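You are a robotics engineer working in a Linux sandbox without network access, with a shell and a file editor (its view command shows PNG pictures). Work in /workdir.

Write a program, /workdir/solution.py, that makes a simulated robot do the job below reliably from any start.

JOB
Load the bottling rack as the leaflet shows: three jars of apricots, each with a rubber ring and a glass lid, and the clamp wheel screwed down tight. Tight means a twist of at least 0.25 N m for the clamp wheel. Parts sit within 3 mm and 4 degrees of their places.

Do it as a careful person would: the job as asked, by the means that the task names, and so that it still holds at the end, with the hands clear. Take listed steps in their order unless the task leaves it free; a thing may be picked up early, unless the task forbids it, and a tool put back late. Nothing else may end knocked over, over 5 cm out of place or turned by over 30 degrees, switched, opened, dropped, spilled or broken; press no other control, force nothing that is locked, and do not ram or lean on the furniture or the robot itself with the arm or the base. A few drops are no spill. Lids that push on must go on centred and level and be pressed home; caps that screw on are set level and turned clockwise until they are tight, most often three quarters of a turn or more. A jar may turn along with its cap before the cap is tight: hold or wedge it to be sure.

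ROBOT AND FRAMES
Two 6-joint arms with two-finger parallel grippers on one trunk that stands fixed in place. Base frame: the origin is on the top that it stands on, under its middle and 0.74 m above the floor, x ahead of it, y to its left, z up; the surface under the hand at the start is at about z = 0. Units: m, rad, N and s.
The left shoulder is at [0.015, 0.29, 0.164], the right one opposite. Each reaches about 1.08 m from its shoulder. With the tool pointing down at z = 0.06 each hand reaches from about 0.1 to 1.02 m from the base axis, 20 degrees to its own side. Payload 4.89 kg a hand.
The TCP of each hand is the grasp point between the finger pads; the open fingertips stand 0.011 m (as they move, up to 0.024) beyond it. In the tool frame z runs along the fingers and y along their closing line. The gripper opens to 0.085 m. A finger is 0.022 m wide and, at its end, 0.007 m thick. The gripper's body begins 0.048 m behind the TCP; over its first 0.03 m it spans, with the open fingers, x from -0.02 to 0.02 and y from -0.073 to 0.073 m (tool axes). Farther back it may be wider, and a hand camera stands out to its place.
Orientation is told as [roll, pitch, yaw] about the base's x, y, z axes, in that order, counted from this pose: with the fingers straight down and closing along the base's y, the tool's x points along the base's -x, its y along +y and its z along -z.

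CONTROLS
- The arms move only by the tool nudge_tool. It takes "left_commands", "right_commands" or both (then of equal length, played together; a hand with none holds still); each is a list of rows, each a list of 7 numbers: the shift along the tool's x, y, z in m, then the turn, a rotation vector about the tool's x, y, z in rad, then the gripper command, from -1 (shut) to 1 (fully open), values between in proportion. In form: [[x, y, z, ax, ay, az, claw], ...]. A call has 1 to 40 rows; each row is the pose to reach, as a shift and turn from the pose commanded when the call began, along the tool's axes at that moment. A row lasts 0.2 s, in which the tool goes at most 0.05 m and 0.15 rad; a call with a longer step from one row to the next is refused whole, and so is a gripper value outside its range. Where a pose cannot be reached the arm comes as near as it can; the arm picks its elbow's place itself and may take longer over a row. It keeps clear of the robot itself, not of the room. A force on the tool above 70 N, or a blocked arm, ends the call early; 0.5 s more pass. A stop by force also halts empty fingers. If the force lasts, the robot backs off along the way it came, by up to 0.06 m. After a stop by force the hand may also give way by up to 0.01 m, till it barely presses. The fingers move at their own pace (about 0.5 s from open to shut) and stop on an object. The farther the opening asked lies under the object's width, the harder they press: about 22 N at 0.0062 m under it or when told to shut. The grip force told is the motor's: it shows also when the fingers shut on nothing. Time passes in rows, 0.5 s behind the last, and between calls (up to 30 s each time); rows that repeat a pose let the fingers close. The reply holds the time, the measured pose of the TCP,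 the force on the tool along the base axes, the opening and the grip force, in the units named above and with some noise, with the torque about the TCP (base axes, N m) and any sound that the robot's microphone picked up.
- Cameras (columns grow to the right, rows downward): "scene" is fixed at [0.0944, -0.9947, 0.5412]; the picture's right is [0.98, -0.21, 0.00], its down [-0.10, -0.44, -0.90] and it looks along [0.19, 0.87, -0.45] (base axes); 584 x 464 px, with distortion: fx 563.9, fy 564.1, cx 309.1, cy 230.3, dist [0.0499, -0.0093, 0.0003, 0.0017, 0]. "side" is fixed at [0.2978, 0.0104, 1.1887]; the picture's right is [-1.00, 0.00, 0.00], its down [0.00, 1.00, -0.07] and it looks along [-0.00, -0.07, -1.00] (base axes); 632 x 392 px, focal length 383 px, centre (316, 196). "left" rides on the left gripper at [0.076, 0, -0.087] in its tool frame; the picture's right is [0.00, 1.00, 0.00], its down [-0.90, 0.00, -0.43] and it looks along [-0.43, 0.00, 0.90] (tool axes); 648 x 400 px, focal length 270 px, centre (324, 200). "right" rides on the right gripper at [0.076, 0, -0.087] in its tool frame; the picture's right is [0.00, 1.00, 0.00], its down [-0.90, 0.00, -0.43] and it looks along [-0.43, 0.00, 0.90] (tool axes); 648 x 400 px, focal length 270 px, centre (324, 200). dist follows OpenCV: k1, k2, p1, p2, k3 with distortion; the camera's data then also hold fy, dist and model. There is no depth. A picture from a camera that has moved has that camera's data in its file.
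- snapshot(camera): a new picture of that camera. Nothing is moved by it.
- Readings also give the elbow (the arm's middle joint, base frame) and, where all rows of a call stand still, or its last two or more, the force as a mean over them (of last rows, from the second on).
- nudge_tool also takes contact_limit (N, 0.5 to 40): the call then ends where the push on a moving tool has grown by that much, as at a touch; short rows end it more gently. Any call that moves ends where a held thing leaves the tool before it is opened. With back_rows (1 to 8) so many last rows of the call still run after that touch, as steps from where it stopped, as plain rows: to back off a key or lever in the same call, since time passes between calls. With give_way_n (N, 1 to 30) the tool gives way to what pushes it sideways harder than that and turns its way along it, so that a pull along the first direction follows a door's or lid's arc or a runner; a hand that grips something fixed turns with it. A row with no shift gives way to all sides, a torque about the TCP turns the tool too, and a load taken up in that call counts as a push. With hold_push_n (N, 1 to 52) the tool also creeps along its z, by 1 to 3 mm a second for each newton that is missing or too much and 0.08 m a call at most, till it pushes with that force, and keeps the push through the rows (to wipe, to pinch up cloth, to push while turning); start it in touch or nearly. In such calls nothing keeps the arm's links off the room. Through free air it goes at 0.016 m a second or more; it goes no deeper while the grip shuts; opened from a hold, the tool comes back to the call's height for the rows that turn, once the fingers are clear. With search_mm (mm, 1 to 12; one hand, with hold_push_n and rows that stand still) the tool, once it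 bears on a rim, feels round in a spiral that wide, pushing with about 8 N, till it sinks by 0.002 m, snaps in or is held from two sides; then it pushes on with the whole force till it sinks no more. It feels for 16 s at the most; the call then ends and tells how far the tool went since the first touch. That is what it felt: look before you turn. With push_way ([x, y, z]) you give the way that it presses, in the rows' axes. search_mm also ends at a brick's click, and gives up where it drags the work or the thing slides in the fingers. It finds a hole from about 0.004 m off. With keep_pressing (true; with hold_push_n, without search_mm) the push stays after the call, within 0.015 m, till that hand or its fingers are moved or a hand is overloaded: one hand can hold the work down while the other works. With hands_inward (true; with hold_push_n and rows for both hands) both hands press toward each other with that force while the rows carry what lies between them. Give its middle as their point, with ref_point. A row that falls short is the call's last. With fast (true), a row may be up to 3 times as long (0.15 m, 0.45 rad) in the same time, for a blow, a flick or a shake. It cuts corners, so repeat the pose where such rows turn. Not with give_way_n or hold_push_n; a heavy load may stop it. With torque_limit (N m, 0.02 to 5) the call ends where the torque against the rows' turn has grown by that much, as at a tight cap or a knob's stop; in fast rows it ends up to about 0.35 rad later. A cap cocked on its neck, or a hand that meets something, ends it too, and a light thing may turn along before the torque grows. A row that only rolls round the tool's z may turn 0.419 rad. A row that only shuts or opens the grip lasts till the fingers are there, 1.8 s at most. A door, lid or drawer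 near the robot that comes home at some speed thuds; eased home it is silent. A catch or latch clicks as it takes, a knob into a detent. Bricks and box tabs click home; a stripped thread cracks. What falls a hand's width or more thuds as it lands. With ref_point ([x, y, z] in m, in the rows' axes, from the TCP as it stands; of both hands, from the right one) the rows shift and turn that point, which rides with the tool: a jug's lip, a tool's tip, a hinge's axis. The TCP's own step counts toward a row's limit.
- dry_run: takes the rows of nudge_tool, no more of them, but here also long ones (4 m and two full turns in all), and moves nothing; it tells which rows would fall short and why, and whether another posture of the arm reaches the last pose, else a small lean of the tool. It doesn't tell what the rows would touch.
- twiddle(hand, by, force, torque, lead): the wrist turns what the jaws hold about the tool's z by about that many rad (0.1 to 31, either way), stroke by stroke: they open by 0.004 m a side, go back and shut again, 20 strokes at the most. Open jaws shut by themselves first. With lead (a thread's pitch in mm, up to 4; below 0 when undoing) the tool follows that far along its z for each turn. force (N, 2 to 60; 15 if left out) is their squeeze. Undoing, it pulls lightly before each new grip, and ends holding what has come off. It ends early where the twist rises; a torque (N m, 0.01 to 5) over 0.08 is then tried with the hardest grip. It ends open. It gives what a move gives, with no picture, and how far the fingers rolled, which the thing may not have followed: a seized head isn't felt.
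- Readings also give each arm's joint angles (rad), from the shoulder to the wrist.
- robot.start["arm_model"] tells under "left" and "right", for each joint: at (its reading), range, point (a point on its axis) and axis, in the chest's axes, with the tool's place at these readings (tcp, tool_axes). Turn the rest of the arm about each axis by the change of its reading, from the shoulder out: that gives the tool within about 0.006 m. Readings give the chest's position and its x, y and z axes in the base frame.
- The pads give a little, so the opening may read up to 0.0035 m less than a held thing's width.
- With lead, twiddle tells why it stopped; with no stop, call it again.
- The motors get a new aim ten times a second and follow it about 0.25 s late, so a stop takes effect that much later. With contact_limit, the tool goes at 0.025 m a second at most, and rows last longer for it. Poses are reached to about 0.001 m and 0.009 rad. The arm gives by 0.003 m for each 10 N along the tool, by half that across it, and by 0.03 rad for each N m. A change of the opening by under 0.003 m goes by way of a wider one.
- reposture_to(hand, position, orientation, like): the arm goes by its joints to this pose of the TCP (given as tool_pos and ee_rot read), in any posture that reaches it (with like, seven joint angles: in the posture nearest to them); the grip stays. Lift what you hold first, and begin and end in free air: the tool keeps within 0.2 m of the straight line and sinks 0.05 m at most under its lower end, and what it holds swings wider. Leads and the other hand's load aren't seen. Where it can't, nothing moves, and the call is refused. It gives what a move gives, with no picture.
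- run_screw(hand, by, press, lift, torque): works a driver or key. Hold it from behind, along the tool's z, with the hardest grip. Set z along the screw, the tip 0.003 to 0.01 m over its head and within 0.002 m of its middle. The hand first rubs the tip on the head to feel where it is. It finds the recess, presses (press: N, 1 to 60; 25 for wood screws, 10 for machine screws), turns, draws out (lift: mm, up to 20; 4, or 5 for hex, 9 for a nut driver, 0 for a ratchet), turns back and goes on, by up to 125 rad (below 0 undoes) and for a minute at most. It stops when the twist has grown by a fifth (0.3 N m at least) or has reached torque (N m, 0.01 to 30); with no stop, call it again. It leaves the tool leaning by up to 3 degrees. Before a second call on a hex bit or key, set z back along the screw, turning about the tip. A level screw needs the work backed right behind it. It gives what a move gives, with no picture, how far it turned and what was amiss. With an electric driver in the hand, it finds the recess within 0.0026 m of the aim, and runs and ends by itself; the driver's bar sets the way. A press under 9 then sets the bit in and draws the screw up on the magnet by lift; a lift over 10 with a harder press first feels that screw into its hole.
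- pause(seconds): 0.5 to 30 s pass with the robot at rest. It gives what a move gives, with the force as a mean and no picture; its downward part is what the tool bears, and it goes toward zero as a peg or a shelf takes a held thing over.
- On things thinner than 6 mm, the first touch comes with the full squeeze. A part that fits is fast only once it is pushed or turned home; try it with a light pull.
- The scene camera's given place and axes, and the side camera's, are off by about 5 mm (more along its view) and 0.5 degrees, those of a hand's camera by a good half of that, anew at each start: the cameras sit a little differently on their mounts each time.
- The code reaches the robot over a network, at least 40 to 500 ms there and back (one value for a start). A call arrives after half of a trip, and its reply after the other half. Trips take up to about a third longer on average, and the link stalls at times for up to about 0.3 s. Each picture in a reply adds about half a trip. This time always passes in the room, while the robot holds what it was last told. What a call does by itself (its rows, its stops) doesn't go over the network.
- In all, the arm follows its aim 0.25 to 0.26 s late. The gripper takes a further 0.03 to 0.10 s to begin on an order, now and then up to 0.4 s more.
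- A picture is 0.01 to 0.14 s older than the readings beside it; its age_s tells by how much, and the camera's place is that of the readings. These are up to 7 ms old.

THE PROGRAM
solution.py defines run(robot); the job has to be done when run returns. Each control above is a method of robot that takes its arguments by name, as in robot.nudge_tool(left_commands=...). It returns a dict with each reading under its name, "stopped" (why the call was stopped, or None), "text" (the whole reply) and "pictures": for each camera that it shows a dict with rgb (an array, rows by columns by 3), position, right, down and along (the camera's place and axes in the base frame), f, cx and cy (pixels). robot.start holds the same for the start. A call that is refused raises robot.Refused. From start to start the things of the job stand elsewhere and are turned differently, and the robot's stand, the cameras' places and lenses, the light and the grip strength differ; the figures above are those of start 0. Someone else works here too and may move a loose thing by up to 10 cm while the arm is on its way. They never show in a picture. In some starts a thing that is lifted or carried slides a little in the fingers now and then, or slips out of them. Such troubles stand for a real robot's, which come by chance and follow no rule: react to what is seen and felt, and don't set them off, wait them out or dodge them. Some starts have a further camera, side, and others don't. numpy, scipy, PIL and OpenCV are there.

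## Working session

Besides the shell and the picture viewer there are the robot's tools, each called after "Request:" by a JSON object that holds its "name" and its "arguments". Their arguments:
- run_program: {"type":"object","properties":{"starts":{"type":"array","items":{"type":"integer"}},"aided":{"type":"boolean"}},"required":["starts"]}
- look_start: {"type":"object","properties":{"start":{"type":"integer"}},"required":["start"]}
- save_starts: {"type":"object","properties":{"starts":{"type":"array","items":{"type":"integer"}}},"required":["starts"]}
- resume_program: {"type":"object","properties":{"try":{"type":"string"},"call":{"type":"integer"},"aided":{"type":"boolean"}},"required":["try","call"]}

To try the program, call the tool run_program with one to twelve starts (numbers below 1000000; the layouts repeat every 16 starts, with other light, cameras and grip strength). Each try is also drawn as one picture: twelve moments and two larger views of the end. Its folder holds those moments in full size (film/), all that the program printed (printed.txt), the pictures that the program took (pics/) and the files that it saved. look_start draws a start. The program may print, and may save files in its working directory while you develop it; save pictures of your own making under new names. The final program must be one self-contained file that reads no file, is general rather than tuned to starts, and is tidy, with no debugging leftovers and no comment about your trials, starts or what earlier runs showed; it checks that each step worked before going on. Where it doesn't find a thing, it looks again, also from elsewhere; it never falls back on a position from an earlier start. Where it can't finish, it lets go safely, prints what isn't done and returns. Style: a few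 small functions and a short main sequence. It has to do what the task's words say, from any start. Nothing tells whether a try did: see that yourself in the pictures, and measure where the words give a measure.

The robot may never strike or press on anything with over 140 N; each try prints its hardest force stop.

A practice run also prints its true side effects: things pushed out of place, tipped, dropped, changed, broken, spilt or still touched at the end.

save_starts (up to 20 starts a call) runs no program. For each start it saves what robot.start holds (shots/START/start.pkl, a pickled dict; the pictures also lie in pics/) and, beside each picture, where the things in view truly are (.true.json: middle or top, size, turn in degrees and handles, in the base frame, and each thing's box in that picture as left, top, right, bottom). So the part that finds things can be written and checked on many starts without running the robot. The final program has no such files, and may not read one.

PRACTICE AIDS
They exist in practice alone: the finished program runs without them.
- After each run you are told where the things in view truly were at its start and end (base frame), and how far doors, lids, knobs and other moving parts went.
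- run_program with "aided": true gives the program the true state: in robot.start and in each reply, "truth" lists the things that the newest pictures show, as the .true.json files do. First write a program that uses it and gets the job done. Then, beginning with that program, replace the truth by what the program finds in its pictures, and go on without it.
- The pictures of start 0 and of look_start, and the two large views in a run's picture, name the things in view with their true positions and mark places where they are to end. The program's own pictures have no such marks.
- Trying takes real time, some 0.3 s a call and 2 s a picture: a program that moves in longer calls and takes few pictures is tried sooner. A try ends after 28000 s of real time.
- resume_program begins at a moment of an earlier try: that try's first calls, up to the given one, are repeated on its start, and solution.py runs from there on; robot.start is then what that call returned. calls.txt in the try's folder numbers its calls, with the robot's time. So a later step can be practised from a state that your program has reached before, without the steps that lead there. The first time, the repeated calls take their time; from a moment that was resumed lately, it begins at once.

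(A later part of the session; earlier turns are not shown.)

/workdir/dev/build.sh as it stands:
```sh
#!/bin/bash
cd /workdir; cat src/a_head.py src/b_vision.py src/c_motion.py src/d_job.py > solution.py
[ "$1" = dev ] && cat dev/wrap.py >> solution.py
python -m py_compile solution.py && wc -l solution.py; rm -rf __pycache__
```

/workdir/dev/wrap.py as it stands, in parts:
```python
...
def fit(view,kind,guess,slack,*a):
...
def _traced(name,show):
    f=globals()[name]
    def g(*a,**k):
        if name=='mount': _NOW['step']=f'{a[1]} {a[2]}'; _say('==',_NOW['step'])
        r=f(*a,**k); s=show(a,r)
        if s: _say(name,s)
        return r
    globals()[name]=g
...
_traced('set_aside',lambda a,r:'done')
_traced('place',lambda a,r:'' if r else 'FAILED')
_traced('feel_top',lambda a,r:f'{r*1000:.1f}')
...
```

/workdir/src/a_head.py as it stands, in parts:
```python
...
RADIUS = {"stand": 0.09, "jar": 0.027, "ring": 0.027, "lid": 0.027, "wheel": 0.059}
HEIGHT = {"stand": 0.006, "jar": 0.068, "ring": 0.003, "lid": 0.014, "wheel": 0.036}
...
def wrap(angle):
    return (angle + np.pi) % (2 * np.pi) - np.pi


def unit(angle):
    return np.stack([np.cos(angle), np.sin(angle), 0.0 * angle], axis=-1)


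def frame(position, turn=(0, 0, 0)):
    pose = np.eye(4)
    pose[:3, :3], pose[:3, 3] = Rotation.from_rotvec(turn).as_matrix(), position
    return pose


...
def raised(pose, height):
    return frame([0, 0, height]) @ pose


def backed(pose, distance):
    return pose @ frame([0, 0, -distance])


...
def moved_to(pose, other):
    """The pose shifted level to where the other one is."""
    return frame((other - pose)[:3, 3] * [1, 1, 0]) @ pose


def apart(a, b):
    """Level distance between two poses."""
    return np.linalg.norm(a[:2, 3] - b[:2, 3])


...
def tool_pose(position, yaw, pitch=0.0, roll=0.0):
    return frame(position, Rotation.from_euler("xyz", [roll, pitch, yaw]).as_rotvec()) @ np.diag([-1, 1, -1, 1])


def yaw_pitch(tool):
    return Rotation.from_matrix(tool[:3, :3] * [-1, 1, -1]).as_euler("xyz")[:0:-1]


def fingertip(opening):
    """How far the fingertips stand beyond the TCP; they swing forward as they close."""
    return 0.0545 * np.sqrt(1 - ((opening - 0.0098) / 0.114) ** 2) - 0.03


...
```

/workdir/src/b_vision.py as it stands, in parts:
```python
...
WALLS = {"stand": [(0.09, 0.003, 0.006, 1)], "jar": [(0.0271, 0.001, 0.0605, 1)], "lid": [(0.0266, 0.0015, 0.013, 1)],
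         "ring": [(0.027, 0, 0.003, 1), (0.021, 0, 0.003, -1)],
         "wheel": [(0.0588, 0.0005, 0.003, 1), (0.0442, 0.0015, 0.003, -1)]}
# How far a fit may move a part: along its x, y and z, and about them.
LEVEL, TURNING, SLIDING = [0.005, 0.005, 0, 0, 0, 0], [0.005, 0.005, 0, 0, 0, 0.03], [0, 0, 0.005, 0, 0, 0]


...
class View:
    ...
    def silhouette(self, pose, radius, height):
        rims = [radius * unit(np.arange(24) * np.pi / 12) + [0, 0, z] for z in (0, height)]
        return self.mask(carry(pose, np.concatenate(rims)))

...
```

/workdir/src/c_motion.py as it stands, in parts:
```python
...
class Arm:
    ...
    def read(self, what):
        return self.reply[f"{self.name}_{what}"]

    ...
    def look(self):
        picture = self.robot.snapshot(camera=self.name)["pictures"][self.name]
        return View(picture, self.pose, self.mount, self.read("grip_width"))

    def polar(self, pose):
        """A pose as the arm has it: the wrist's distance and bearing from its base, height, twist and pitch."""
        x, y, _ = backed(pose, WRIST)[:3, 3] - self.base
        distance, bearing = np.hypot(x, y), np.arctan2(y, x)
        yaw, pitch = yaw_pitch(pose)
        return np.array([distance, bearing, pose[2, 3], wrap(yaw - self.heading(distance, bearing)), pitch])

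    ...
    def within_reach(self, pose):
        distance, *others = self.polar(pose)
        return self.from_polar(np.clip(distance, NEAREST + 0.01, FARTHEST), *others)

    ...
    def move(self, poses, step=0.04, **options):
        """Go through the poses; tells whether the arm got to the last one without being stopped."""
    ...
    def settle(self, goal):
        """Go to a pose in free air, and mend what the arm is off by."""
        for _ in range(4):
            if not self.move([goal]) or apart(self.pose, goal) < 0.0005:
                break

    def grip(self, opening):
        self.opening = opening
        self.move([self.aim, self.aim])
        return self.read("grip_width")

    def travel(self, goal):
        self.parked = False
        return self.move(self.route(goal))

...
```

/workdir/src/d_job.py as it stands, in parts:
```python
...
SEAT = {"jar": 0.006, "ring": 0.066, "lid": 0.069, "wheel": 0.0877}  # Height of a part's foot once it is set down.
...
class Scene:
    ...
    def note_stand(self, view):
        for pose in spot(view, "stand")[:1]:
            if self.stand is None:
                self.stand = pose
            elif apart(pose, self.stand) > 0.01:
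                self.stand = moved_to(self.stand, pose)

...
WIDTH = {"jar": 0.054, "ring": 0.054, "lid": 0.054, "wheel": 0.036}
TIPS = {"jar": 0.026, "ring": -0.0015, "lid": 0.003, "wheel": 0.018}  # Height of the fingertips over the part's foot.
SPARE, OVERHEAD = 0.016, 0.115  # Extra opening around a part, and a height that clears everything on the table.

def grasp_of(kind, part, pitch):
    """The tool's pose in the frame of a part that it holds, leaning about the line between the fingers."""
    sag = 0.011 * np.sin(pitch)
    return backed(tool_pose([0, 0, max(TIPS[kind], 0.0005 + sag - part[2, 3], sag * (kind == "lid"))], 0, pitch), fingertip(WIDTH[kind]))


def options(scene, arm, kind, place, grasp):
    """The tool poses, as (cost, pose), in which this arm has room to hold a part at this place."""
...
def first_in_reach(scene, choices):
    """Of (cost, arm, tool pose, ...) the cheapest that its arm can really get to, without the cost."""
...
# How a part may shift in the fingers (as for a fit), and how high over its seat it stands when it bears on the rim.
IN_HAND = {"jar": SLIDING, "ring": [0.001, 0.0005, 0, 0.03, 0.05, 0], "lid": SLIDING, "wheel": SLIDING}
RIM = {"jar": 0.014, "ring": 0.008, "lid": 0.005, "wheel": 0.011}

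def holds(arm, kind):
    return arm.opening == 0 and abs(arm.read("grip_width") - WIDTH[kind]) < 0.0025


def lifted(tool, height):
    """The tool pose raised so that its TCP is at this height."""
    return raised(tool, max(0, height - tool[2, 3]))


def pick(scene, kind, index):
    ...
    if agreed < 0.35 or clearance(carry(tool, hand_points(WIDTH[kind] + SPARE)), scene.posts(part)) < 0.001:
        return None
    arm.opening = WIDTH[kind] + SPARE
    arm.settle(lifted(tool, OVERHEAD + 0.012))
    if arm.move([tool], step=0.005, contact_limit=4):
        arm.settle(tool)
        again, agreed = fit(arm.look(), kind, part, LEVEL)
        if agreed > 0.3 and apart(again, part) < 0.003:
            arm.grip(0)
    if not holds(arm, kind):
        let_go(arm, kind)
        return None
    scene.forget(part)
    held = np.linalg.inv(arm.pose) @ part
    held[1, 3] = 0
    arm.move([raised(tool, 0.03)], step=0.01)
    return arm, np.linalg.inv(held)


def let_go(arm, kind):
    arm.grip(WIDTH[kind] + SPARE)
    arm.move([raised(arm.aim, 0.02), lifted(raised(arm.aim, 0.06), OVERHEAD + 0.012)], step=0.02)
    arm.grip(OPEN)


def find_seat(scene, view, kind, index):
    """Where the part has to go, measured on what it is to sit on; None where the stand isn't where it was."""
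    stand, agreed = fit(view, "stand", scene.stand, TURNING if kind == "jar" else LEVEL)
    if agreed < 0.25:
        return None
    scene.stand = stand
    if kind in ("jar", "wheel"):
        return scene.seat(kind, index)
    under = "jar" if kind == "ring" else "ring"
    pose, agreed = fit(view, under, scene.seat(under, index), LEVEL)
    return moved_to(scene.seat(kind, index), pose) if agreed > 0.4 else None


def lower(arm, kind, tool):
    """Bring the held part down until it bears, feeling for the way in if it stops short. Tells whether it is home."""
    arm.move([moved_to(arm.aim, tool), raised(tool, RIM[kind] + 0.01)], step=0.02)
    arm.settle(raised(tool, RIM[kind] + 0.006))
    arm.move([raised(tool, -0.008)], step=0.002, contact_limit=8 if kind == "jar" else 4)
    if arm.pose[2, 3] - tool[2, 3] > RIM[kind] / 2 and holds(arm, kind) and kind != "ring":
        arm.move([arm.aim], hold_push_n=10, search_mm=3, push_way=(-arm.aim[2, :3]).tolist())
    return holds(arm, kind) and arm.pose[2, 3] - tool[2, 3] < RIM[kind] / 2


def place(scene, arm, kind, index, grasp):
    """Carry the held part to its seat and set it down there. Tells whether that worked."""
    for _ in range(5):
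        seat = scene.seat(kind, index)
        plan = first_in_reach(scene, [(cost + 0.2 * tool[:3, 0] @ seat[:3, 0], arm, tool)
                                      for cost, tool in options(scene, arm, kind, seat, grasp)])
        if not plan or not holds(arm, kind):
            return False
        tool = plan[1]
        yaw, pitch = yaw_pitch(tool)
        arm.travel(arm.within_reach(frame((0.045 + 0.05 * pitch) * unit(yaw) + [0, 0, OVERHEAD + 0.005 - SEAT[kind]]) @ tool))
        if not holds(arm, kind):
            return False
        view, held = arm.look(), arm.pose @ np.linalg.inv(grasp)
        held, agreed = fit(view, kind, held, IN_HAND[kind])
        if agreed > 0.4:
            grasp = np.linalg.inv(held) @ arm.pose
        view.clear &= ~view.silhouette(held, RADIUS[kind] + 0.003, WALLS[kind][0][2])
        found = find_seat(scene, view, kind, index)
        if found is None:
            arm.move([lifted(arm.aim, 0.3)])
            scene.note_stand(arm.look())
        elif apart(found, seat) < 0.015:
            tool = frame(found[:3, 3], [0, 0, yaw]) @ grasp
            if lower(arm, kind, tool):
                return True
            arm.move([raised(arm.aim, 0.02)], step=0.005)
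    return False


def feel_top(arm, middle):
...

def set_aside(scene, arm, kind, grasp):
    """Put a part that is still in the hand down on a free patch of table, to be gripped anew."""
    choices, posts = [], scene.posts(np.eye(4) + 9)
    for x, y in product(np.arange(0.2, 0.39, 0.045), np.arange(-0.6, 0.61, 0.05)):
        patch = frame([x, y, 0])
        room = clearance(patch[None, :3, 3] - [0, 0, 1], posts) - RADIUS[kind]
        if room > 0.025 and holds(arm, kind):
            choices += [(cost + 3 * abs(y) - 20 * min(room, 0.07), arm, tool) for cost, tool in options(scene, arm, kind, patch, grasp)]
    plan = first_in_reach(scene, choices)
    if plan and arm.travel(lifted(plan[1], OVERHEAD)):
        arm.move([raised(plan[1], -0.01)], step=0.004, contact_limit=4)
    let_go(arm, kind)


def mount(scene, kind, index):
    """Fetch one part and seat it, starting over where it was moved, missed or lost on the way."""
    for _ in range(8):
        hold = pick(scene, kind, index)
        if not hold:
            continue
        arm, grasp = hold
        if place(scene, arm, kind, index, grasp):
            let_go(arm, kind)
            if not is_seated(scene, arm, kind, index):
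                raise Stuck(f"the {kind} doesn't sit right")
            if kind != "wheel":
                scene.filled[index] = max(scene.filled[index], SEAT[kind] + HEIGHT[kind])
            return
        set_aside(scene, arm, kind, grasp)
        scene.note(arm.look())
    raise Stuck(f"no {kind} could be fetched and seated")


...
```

```bash
cd /workdir; cat dev/ex8.py; echo ------; cat dev/vt.py; echo -----; cat dev/t10.py; echo ----; cat dev/sl.py; ls runs
```

```text
import pickle
def run(robot):
    A=Arm(robot,'left'); B=Arm(robot,'right'); LOG=[]
    for a in (A,B): a.move([lifted(a.aim,HIGH)])
    B.park()
    def things(n,tag=''):
        s=robot.snapshot(camera='left'); p=s['pictures']['left']
        LOG.append(dict(hand='left',tag=tag,step='',pose=A.pose,w=A.read('grip_width'),mount=A.mount,truth=s['truth'],pic={k:(cv2.imencode('.png',v)[1] if k=='rgb' else v) for k,v in p.items()}))
        return [t for t in s['truth'] if t['name']==n]
    def near(c,n,tag=''): return min(things(n,tag),key=lambda t:np.linalg.norm(np.array(t['centre'][:2])-c[:2]))
    def gr(c,z,ya): return min((backed(tool_pose([c[0],c[1],z],ya+k),fingertip(.054)) for k in (0,np.pi)),key=lambda T:abs(A.polar(T)[3]))
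    ev=robot.start['truth']; d=lambda t:np.hypot(t['centre'][0]-.06,t['centre'][1]-.42)
    get=lambda n:sorted([t for t in ev if t['name']==n and .3<d(t)<.85],key=d)
    J,R,Li=get('jar of apricots'),get('rubber ring'),get('glass lid'); key=int(round(J[0]['centre'][0]*1000)); print(len(J),len(R),len(Li))
    offs=[(1.5,0),(0,1.5),(-2,0),(0,-2),(2.5,0),(0,2.5),(-3.5,0),(2,2)]; n=key
    for k,j in enumerate(J):
      for name,P,tips,o,foot,h in (('rubber ring',R,RAIL_TOP-.0035,.049,.06,.003),('glass lid',Li,.003,.04,.063,.014)):
        if k>=len(P): break
        p=P[k]; c=p['centre']; ya=np.radians(p['yaw']) if 'ring' in name else 0
        T=gr(c,tips,ya); A.opening=.07; A.travel(raised(T,.05)); c=near(np.array(c),name)['centre']; T=gr(c,tips,ya); A.move([T],step=.01); A.settle(T); A.grip(o); A.move([raised(T,.03)],step=.01)
        rel=tips-(RAIL_TOP if 'ring' in name else 0); jc=np.array(j['centre'])
        T=gr(jc,foot+rel,0); A.travel(raised(T,.05)); jc=np.array(near(jc,'jar of apricots','over')['centre'])
        hh=max((t for t in LOG[-1]['truth'] if t['name']==name),key=lambda t:t['centre'][2]); e=np.array(hh['centre'])-A.pose[:3,3]
        dx,dy=offs[n%8]; n+=3; T=frame([dx*.001-e[0],dy*.001-e[1],0])@gr(jc,foot+rel,0)
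        A.settle(raised(T,.014)); A.move([raised(T,-.006)],step=.002,contact_limit=4)
        def st(tag):
            t=near(jc,name,tag); jj=min((q for q in LOG[-1]['truth'] if q['name']=='jar of apricots'),key=lambda q:np.linalg.norm(np.array(q['centre'])-jc))['centre']
            return f"{tag}[{len(LOG)-1}] {np.round((np.array(t['centre'])-[jj[0],jj[1],foot+h/2])*1000,1)} t{t['tilt']} j{np.round((jj-jc)[:2]*1000)}",abs(t['centre'][2]-foot-h/2)<.0012 and t['tilt']<2
        s=f"{name} {dx,dy} off {np.round((A.pose-T)[:3,3]*1000,1)} "+st('down')[0]
        A.grip(.07); A.move([raised(T,.05)],step=.01); t,ok=st('rel'); s+=' '+t
        for ya in (np.pi/2,0):
            if ok: break
            T=gr(jc,.0615 if 'ring' in name else .0655,ya); A.move([raised(T,.05)]); A.move([T],step=.005,contact_limit=4); A.settle(T); A.grip(.053); A.grip(.07); A.move([raised(T,.05)],step=.01); t,ok=st('sq'); s+=' '+t
        print(s)
    pickle.dump(LOG,open('log.pkl','wb'))
------
import sys,glob,pickle,time
exec(open('/workdir/src/a_head.py').read()+open('/workdir/src/b_vision.py').read())
np.set_printoptions(suppress=True,linewidth=200)
N={'jar':'jar of apricots','ring':'rubber ring','lid':'glass lid','wheel':'clamp wheel','stand':'iron jar stand'}
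CAMERA = np.array([[0, -0.903, -0.4297, 0.076], [1, 0, 0, 0], [0, -0.4297, 0.903, -0.0872], [0, 0, 0, 1]])
def V(l,m=None): return View(l['pic'],l['pose'],l.get('mount',CAMERA) if m is None else m,l['w'])
def tpose(t):
    return frame([*t['centre'][:2],t['foot_top_z'][0]],[0,0,np.radians(t['yaw']+90)])
def tr(l,kind): return [tpose(t) for t in l['truth'] if t['name']==N[kind]]
def draw(v,l,kind,pose,sc=3,size=200,img=None):
    im=l['pic']['rgb'][...,::-1] if img is None else cv2.cvtColor((np.clip(img,0,1)*255).astype(np.uint8),cv2.COLOR_GRAY2BGR)
    im=cv2.resize(im,None,fx=sc,fy=sc,interpolation=cv2.INTER_CUBIC)
    P=v.project(carry(pose,outline(kind,pose,v)[:,0]))
    for u in P: cv2.circle(im,tuple(np.round((u+.5)*sc-.5).astype(int)),1,(255,0,255),-1)
    c=np.clip((P.max(0)+P.min(0))/2,0,[647,399]); h=int(size*sc/2); x,y=(c*sc).astype(int)
    return cv2.copyMakeBorder(im,h,h,h,h,0)[y:y+2*h,x:x+2*h].copy()
def sheet(ims,cols,name='dev/m.png'):
    ims=list(ims)
    while len(ims)%cols: ims.append(np.zeros_like(ims[0]))
    cv2.imwrite(name,np.vstack([np.hstack(ims[r:r+cols]) for r in range(0,len(ims),cols)]))
def load(run):
    L=pickle.load(open(f'/workdir/runs/{run}/log.pkl','rb'))
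    for l in L:
        if l['pic']['rgb'].ndim<3: l['pic']['rgb']=cv2.imdecode(l['pic']['rgb'],1)
    return L
-----
exec(open('/workdir/dev/vt.py').read())
for run in ['016_start1','016_start0','016_start11','013_start7','013_start14','013_start1']:
    for i,l in enumerate(load(run)):
        if not(l['tag'] in('rel','sq') or (l['tag']=='is_seated' and 'ring' in l['step'])): continue
        p=l['pose']; n=lambda k:min((t for t in l['truth'] if t['name']==N[k]),key=lambda t:np.linalg.norm(np.array(t['centre'][:2])-p[:2,3]),default=None)
        j,r,li=n('jar'),n('ring'),n('lid')
        if li and np.linalg.norm(np.array(li['centre'][:2])-p[:2,3])<.02: continue
        v=V(l); seat=frame([*j['centre'][:2],j['centre'][2]+.026])
        a,q=fit(v,'ring',seat,LEVEL); b,q2=fit(v,'ring',seat,[.005,.005,.003,.1,.1,0])
        print(run,i,'true',np.round((np.array(r['centre'])-seat[:3,3])*1000-[0,0,1.5]),r['tilt'],f'| level q {q:.2f} d {apart(a,seat)*1000:.1f} | free q {q2:.2f} tilt {np.degrees(tilt(b)):.1f} dz {(b-seat)[2,3]*1000:.1f}')
----
# show log pictures: sl.py run idx...
import sys,pickle,cv2,numpy as np
L=pickle.load(open(f'/workdir/runs/{sys.argv[1]}/log.pkl','rb'))
ims=[]
for i in map(int,sys.argv[2:]):
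    im=cv2.imdecode(L[i]['pic']['rgb'],1)[:,:,::-1].copy(); cv2.putText(im,f"{i} {L[i]['tag']} {L[i]['step']}",(5,20),0,.6,(0,255,255),2); ims.append(im)
if len(ims)%2 and len(ims)>1: ims.append(ims[0]*0)
cv2.imwrite('/tmp/o.png',ims[0] if len(ims)==1 else np.vstack([np.hstack(ims[k:k+2]) for k in range(0,len(ims),2)]))
002_start0
003_start1
004_start2
005_start10
005_start12
005_start3
005_start7
006_start2
007_start2
008_start2
010_start11
010_start9
011_start0
011_start1
011_start12
011_start14
011_start3
011_start7
012_start0
013_start0
013_start1
013_start12
013_start14
013_start3
013_start7
014_start1
014_start12
014_start14
015_start1
015_start14
016_start0
016_start1
016_start11
```

```bash
cd /workdir; grep -n -B3 -A6 "lower False" runs/013_start14/trace.txt | cut -c1-190 | head -90
```

```text
84-  311   [31] find_seat stand q 0.36 at 263.5 -17.4 0.0 d -0.7 -0.8 0.0 tilt 0.0 | err -0.5 0.6 -0.0 ttilt 0
85-  311   [31] find_seat jar q 0.89 at 259.5 34.1 6.0 d -0.4 2.7 0.0 tilt 0.0 | err 0.5 0.1 -0.0 ttilt 0
86-  316   move lower left at 258.4 34.7 91.7 off -0.5 0.4 14.6 F [0.7, -0.9, -1.4] Tz 0.0 w 0.0522 the force on the tool changed by as much 
87:  316 lower False -0.5 0.4 6.6
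88-  320   move travel left at 265.4 79.4 144.9 off -3.6 0.1 5.8 F [-0.3, 0.3, 0.4] Tz -0.03 w 0.0522  
89-  320   [32] place ring q 0.48 at 265.9 79.2 125.8 d 0.0 -0.1 0.0 tilt 0.4 | err -0.1 0.2 0.3 ttilt 1
90-  320   [32] find_seat stand q 0.37 at 263.3 -17.5 0.0 d -0.1 -0.2 0.0 tilt 0.0 | err -0.7 0.5 -0.0 ttilt 0
91-  320   [32] find_seat jar q 0.86 at 259.5 34.0 6.0 d -0.4 2.6 0.0 tilt 0.0 | err 0.5 0.0 -0.0 ttilt 0
92-  327   move lower left at 259.2 33.9 86.9 off 0.3 -0.3 9.8 F [0.0, 0.8, 0.1] Tz -0.02 w 0.0522 the force on the tool changed by as much 
93-  327 lower True 0.3 -0.3 1.8
--
105-  359   [36] find_seat jar q 0.74 at 221.6 -46.8 6.0 d -0.5 2.6 0.0 tilt 0.0 | err 0.6 -0.8 -0.0 ttilt 0
106-  361   move lower left at 211.6 -61.4 98.1 off -1.9 -1.6 -1.0 F [-0.1, 0.2, 0.0] Tz 0.02 w 0.053  
107-  364   move lower left at 214.3 -59.5 86.9 off 0.8 0.3 13.8 F [0.0, 0.1, -0.1] Tz -0.02 w 0.053 the force on the tool changed by as much 
108:  364 lower False 0.8 0.3 5.8
109-  369   [37] place ring q 0.57 at 182.4 -116.5 120.6 d 0.0 -0.4 0.0 tilt 3.4 | err 0.4 0.5 0.1 ttilt 10
110-  369   [37] find_seat stand q 0.43 at 264.3 -18.1 0.0 d 0.2 -0.2 0.0 tilt 0.0 | err 0.3 -0.1 -0.0 ttilt 0
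111-  369   [37] find_seat jar q 0.89 at 221.5 -47.0 6.0 d -0.4 2.5 0.0 tilt 0.0 | err 0.5 -1.0 -0.0 ttilt 0
112-  377   move lower left at 213.6 -60.9 86.2 off -0.6 0.0 13.6 F [0.6, 0.1, 0.6] Tz -0.01 w 0.053 the force on the tool changed by as much 
113:  377 lower False -0.6 0.0 5.6
114-  382   move travel left at 181.5 -136.2 133.7 off -2.6 0.8 -0.9 F [0.1, 0.4, -0.5] Tz -0.03 w 0.053  
115-  382   [38] place ring q 0.59 at 190.0 -123.1 119.0 d 0.1 -0.1 -0.0 tilt 3.2 | err -0.1 -0.1 0.5 ttilt 11
116-  382   [38] find_seat stand q 0.46 at 264.3 -17.9 0.0 d -0.1 0.1 0.0 tilt 0.0 | err 0.3 0.1 -0.0 ttilt 0
117-  382   [38] find_seat jar q 0.83 at 221.9 -46.5 6.0 d -0.9 2.3 0.0 tilt 0.0 | err 0.9 -0.5 -0.0 ttilt 0
118-  390   move lower left at 214.5 -60.5 85.9 off 0.3 -0.5 13.2 F [-0.9, 0.4, 0.2] Tz -0.02 w 0.053 the force on the tool changed by as much 
119:  390 lower False 0.3 -0.5 5.2
120-  394   move travel left at 188.4 -132.9 135.7 off 2.6 4.4 1.0 F [0.2, -0.1, 0.4] Tz -0.01 w 0.053  
121-  394   [39] place ring q 0.53 at 196.8 -120.4 120.9 d 0.4 0.2 0.0 tilt 2.4 | err -0.3 -0.3 0.4 ttilt 7
122-  394   [39] find_seat stand q 0.44 at 264.3 -17.5 0.0 d -0.2 0.4 0.0 tilt 0.0 | err 0.3 0.5 -0.0 ttilt 0
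123-  394   [39] find_seat jar q 0.82 at 221.6 -46.6 6.0 d -0.5 2.6 0.0 tilt 0.0 | err 0.6 -0.6 -0.0 ttilt 0
124-  403   move lower left at 214.2 -60.2 84.2 off 0.4 -0.7 11.5 F [0.9, 0.4, -0.1] Tz 0.01 w 0.053 the force on the tool changed by as much 
125-  403 lower True 0.4 -0.7 3.5
```

```bash
cd /workdir; cp -r src src_v2; python - <<'EOF'
import re
p='src/d_job.py'; s=open(p).read()
def rep(a,b):
    global s
    assert s.count(a)==1,(s.count(a),a)
    s=s.replace(a,b)
rep('''TIPS = {"jar": 0.026, "ring": -0.0015, "lid": 0.003, "wheel": 0.018}  # Height of the fingertips over the part's foot.
''','''GRIP = {"jar": 0, "ring": 0.049, "lid": 0.04, "wheel": 0}  # The opening asked for, to hold a part.
TIPS = {"jar": 0.026, "ring": -0.0035, "lid": 0.003, "wheel": 0.018}  # Height of the fingertips over the part's foot.
''')
rep('''    sag = 0.011 * np.sin(pitch)
    return backed(tool_pose([0, 0, max(TIPS[kind], 0.0005 + sag - part[2, 3], sag * (kind == "lid"))], 0, pitch), fingertip(WIDTH[kind]))
''','''    lowest = 0.011 * np.sin(pitch) - part[2, 3] + (-0.001 if kind == "ring" else 0.0005)
    return backed(tool_pose([0, 0, max(TIPS[kind], lowest)], 0, pitch), fingertip(WIDTH[kind]))
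''')
rep('''IN_HAND = {"jar": SLIDING, "ring": [0.001, 0.0005, 0, 0.03, 0.05, 0], "lid": SLIDING, "wheel": SLIDING}
''','''IN_HAND = {"jar": SLIDING, "ring": TILTING, "lid": TILTING, "wheel": SLIDING}
''')
rep('''    return arm.opening == 0 and abs''','''    return arm.opening == GRIP[kind] and abs''')
rep('''            arm.grip(0)
    if not holds(arm, kind):
        let_go(arm, kind)''','''            arm.grip(GRIP[kind])
    if not holds(arm, kind):
        let_go(arm, kind)''')
rep('''    arm.move([raised(tool, 0.03)], step=0.01)
    return arm''','''    away = min(((part[:3, 3] - other.base) * [1, 1, 0] for other in scene.arms), key=np.linalg.norm)
    away *= max(0, (0.115 + RADIUS[kind]) / np.linalg.norm(away) - 1)
    arm.move([raised(tool, 0.004), frame(away) @ raised(tool, 0.03)], step=0.01)
    return arm''')
rep('''    scene.stand = stand
    if kind in''','''    if agreed > 0.65 or apart(stand, scene.stand) > 0.003:
        scene.stand = stand
    if kind in''')
a=s.index('def lower('); b=s.index('def set_aside(')
s=s[:a]+'''def lower(arm, kind, tool):
    """Bring the held part down until it bears, feeling for the way in if it stops short. Tells whether to let go."""
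    arm.move([moved_to(arm.aim, tool), raised(tool, RIM[kind] + 0.01)], step=0.02)
    arm.settle(raised(tool, RIM[kind] + 0.004))
    arm.move([raised(tool, -0.008)], step=0.002, contact_limit=8 if kind == "jar" else 4)
    if kind == "ring":  # A ring jams on the neck when it is moved about; it is put right once it lies there.
        return True
    if arm.pose[2, 3] - tool[2, 3] > RIM[kind] / 2 and holds(arm, kind):
        arm.move([arm.aim], hold_push_n=10, search_mm=3, push_way=(-arm.aim[2, :3]).tolist())
    return holds(arm, kind) and arm.pose[2, 3] - tool[2, 3] < RIM[kind] / 2


def place(scene, arm, kind, index, grasp):
    """Carry the held part to its seat and set it down there. Gives the seat, or None where that didn't work."""
    for _ in range(5):
        seat = scene.seat(kind, index)
        plan = first_in_reach(scene, [(cost + 0.2 * tool[:3, 0] @ seat[:3, 0], arm, tool)
                                      for cost, tool in options(scene, arm, kind, seat, grasp)])
        if not plan or not holds(arm, kind):
            return None
        tool = plan[1]
        yaw, pitch = yaw_pitch(tool)
        arm.travel(arm.within_reach(frame((0.045 + 0.05 * pitch) * unit(yaw) + [0, 0, OVERHEAD + 0.005 - SEAT[kind]]) @ tool))
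        if not holds(arm, kind):
            return None
        view, held = arm.look(), arm.pose @ np.linalg.inv(grasp)
        held, agreed = fit(view, kind, held, IN_HAND[kind])
        if agreed > 0.35:
            grasp = np.linalg.inv(held) @ arm.pose
        elif kind != "jar":
            return None
        view.clear &= ~view.silhouette(held, RADIUS[kind] + 0.003, WALLS[kind][0][2])
        found = find_seat(scene, view, kind, index)
        if found is None:
            arm.move([lifted(arm.aim, 0.3)])
            scene.note_stand(arm.look())
        elif apart(found, seat) < 0.015:
            if lower(arm, kind, frame(found[:3, 3], [0, 0, yaw]) @ grasp):
                return found
            arm.move([raised(arm.aim, 0.02)], step=0.005)
    return None


def astride(arm, place, yaw, opening):
    """The upright tool pose that has a fingertip on either side of this place."""
    poses = [backed(tool_pose(place[:3, 3], yaw + turn), fingertip(opening)) for turn in (0, np.pi)]
    return min(poses, key=lambda pose: abs(arm.polar(pose)[3]) + abs(arm.polar(pose) - arm.polar(arm.aim))[3])


def feel_top(arm, top, yaw):
    """Press both fingertips on the rim of a ring or lid; gives how much higher they bear than they should."""
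    tool, arm.opening = astride(arm, top, yaw, 0.046), 0.046
    arm.move([raised(tool, 0.04), raised(tool, 0.02)], step=0.02)
    arm.settle(raised(tool, 0.014))
    arm.move([raised(tool, -0.008)], step=0.002, contact_limit=6)
    excess = arm.pose[2, 3] - tool[2, 3]
    arm.move([raised(tool, 0.04)], step=0.02)
    return excess


def squeeze(arm, shoulder, yaw):
    """Close lightly on a jar's shoulder, which slides what lies on it into line with the jar."""
    tool, arm.opening = astride(arm, raised(shoulder, -0.006), yaw, WIDTH["jar"]), WIDTH["jar"] + SPARE
    arm.move([raised(tool, 0.055)])
    if arm.move([tool], step=0.005, contact_limit=4):
        arm.settle(tool)
        arm.grip(WIDTH["jar"] - 0.001)
        arm.grip(WIDTH["jar"] + SPARE)
    arm.move([raised(tool, 0.055)], step=0.02)


def is_seated(arm, kind, seat):
    """Check a part that was set down; a ring or lid is pressed home, and squeezed into line where it is cocked."""
    if kind in ("jar", "wheel"):
        pose, agreed = fit(arm.look(), kind, seat, LEVEL)
        return agreed > 0.4 and apart(pose, seat) < 0.003
    top, outward = raised(seat, HEIGHT[kind]), np.arctan2(seat[1, 0], seat[0, 0])
    excess = feel_top(arm, top, yaw_pitch(arm.aim)[0])
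    for slant in (0.8, -0.8, 0, 0.8, -0.8):
        if excess > 0.0015:
            squeeze(arm, raised(seat, SEAT["ring"] - SEAT[kind]), outward + slant)
            excess = feel_top(arm, top, outward + slant)
    return -0.002 < excess <= 0.0015


'''+s[b:]
rep('''        if place(scene, arm, kind, index, grasp):
            let_go(arm, kind)
            if not is_seated(scene, arm, kind, index):''','''        seat = place(scene, arm, kind, index, grasp)
        if seat is not None:
            let_go(arm, kind)
            if not is_seated(arm, kind, seat):''')
open(p,'w').write(s)
p='src/b_vision.py'; s=open(p).read()
rep('''LEVEL, TURNING, SLIDING = [0.005, 0.005, 0, 0, 0, 0], [0.005, 0.005, 0, 0, 0, 0.03], [0, 0, 0.005, 0, 0, 0]
''','''LEVEL, TURNING = [0.005, 0.005, 0, 0, 0, 0], [0.005, 0.005, 0, 0, 0, 0.03]
SLIDING, TILTING = [0, 0, 0.005, 0, 0, 0], [0, 0, 0.005, 0.03, 0.1, 0]
''')
open(p,'w').write(s)
p='dev/wrap.py'; s=open(p).read()
rep("_traced('place',lambda a,r:'' if r else 'FAILED')","_traced('place',lambda a,r:'' if r is not None else 'FAILED')\n_traced('squeeze',lambda a,r:'done')")
open(p,'w').write(s)
EOF
dev/build.sh dev
```

```text
947 solution.py
```

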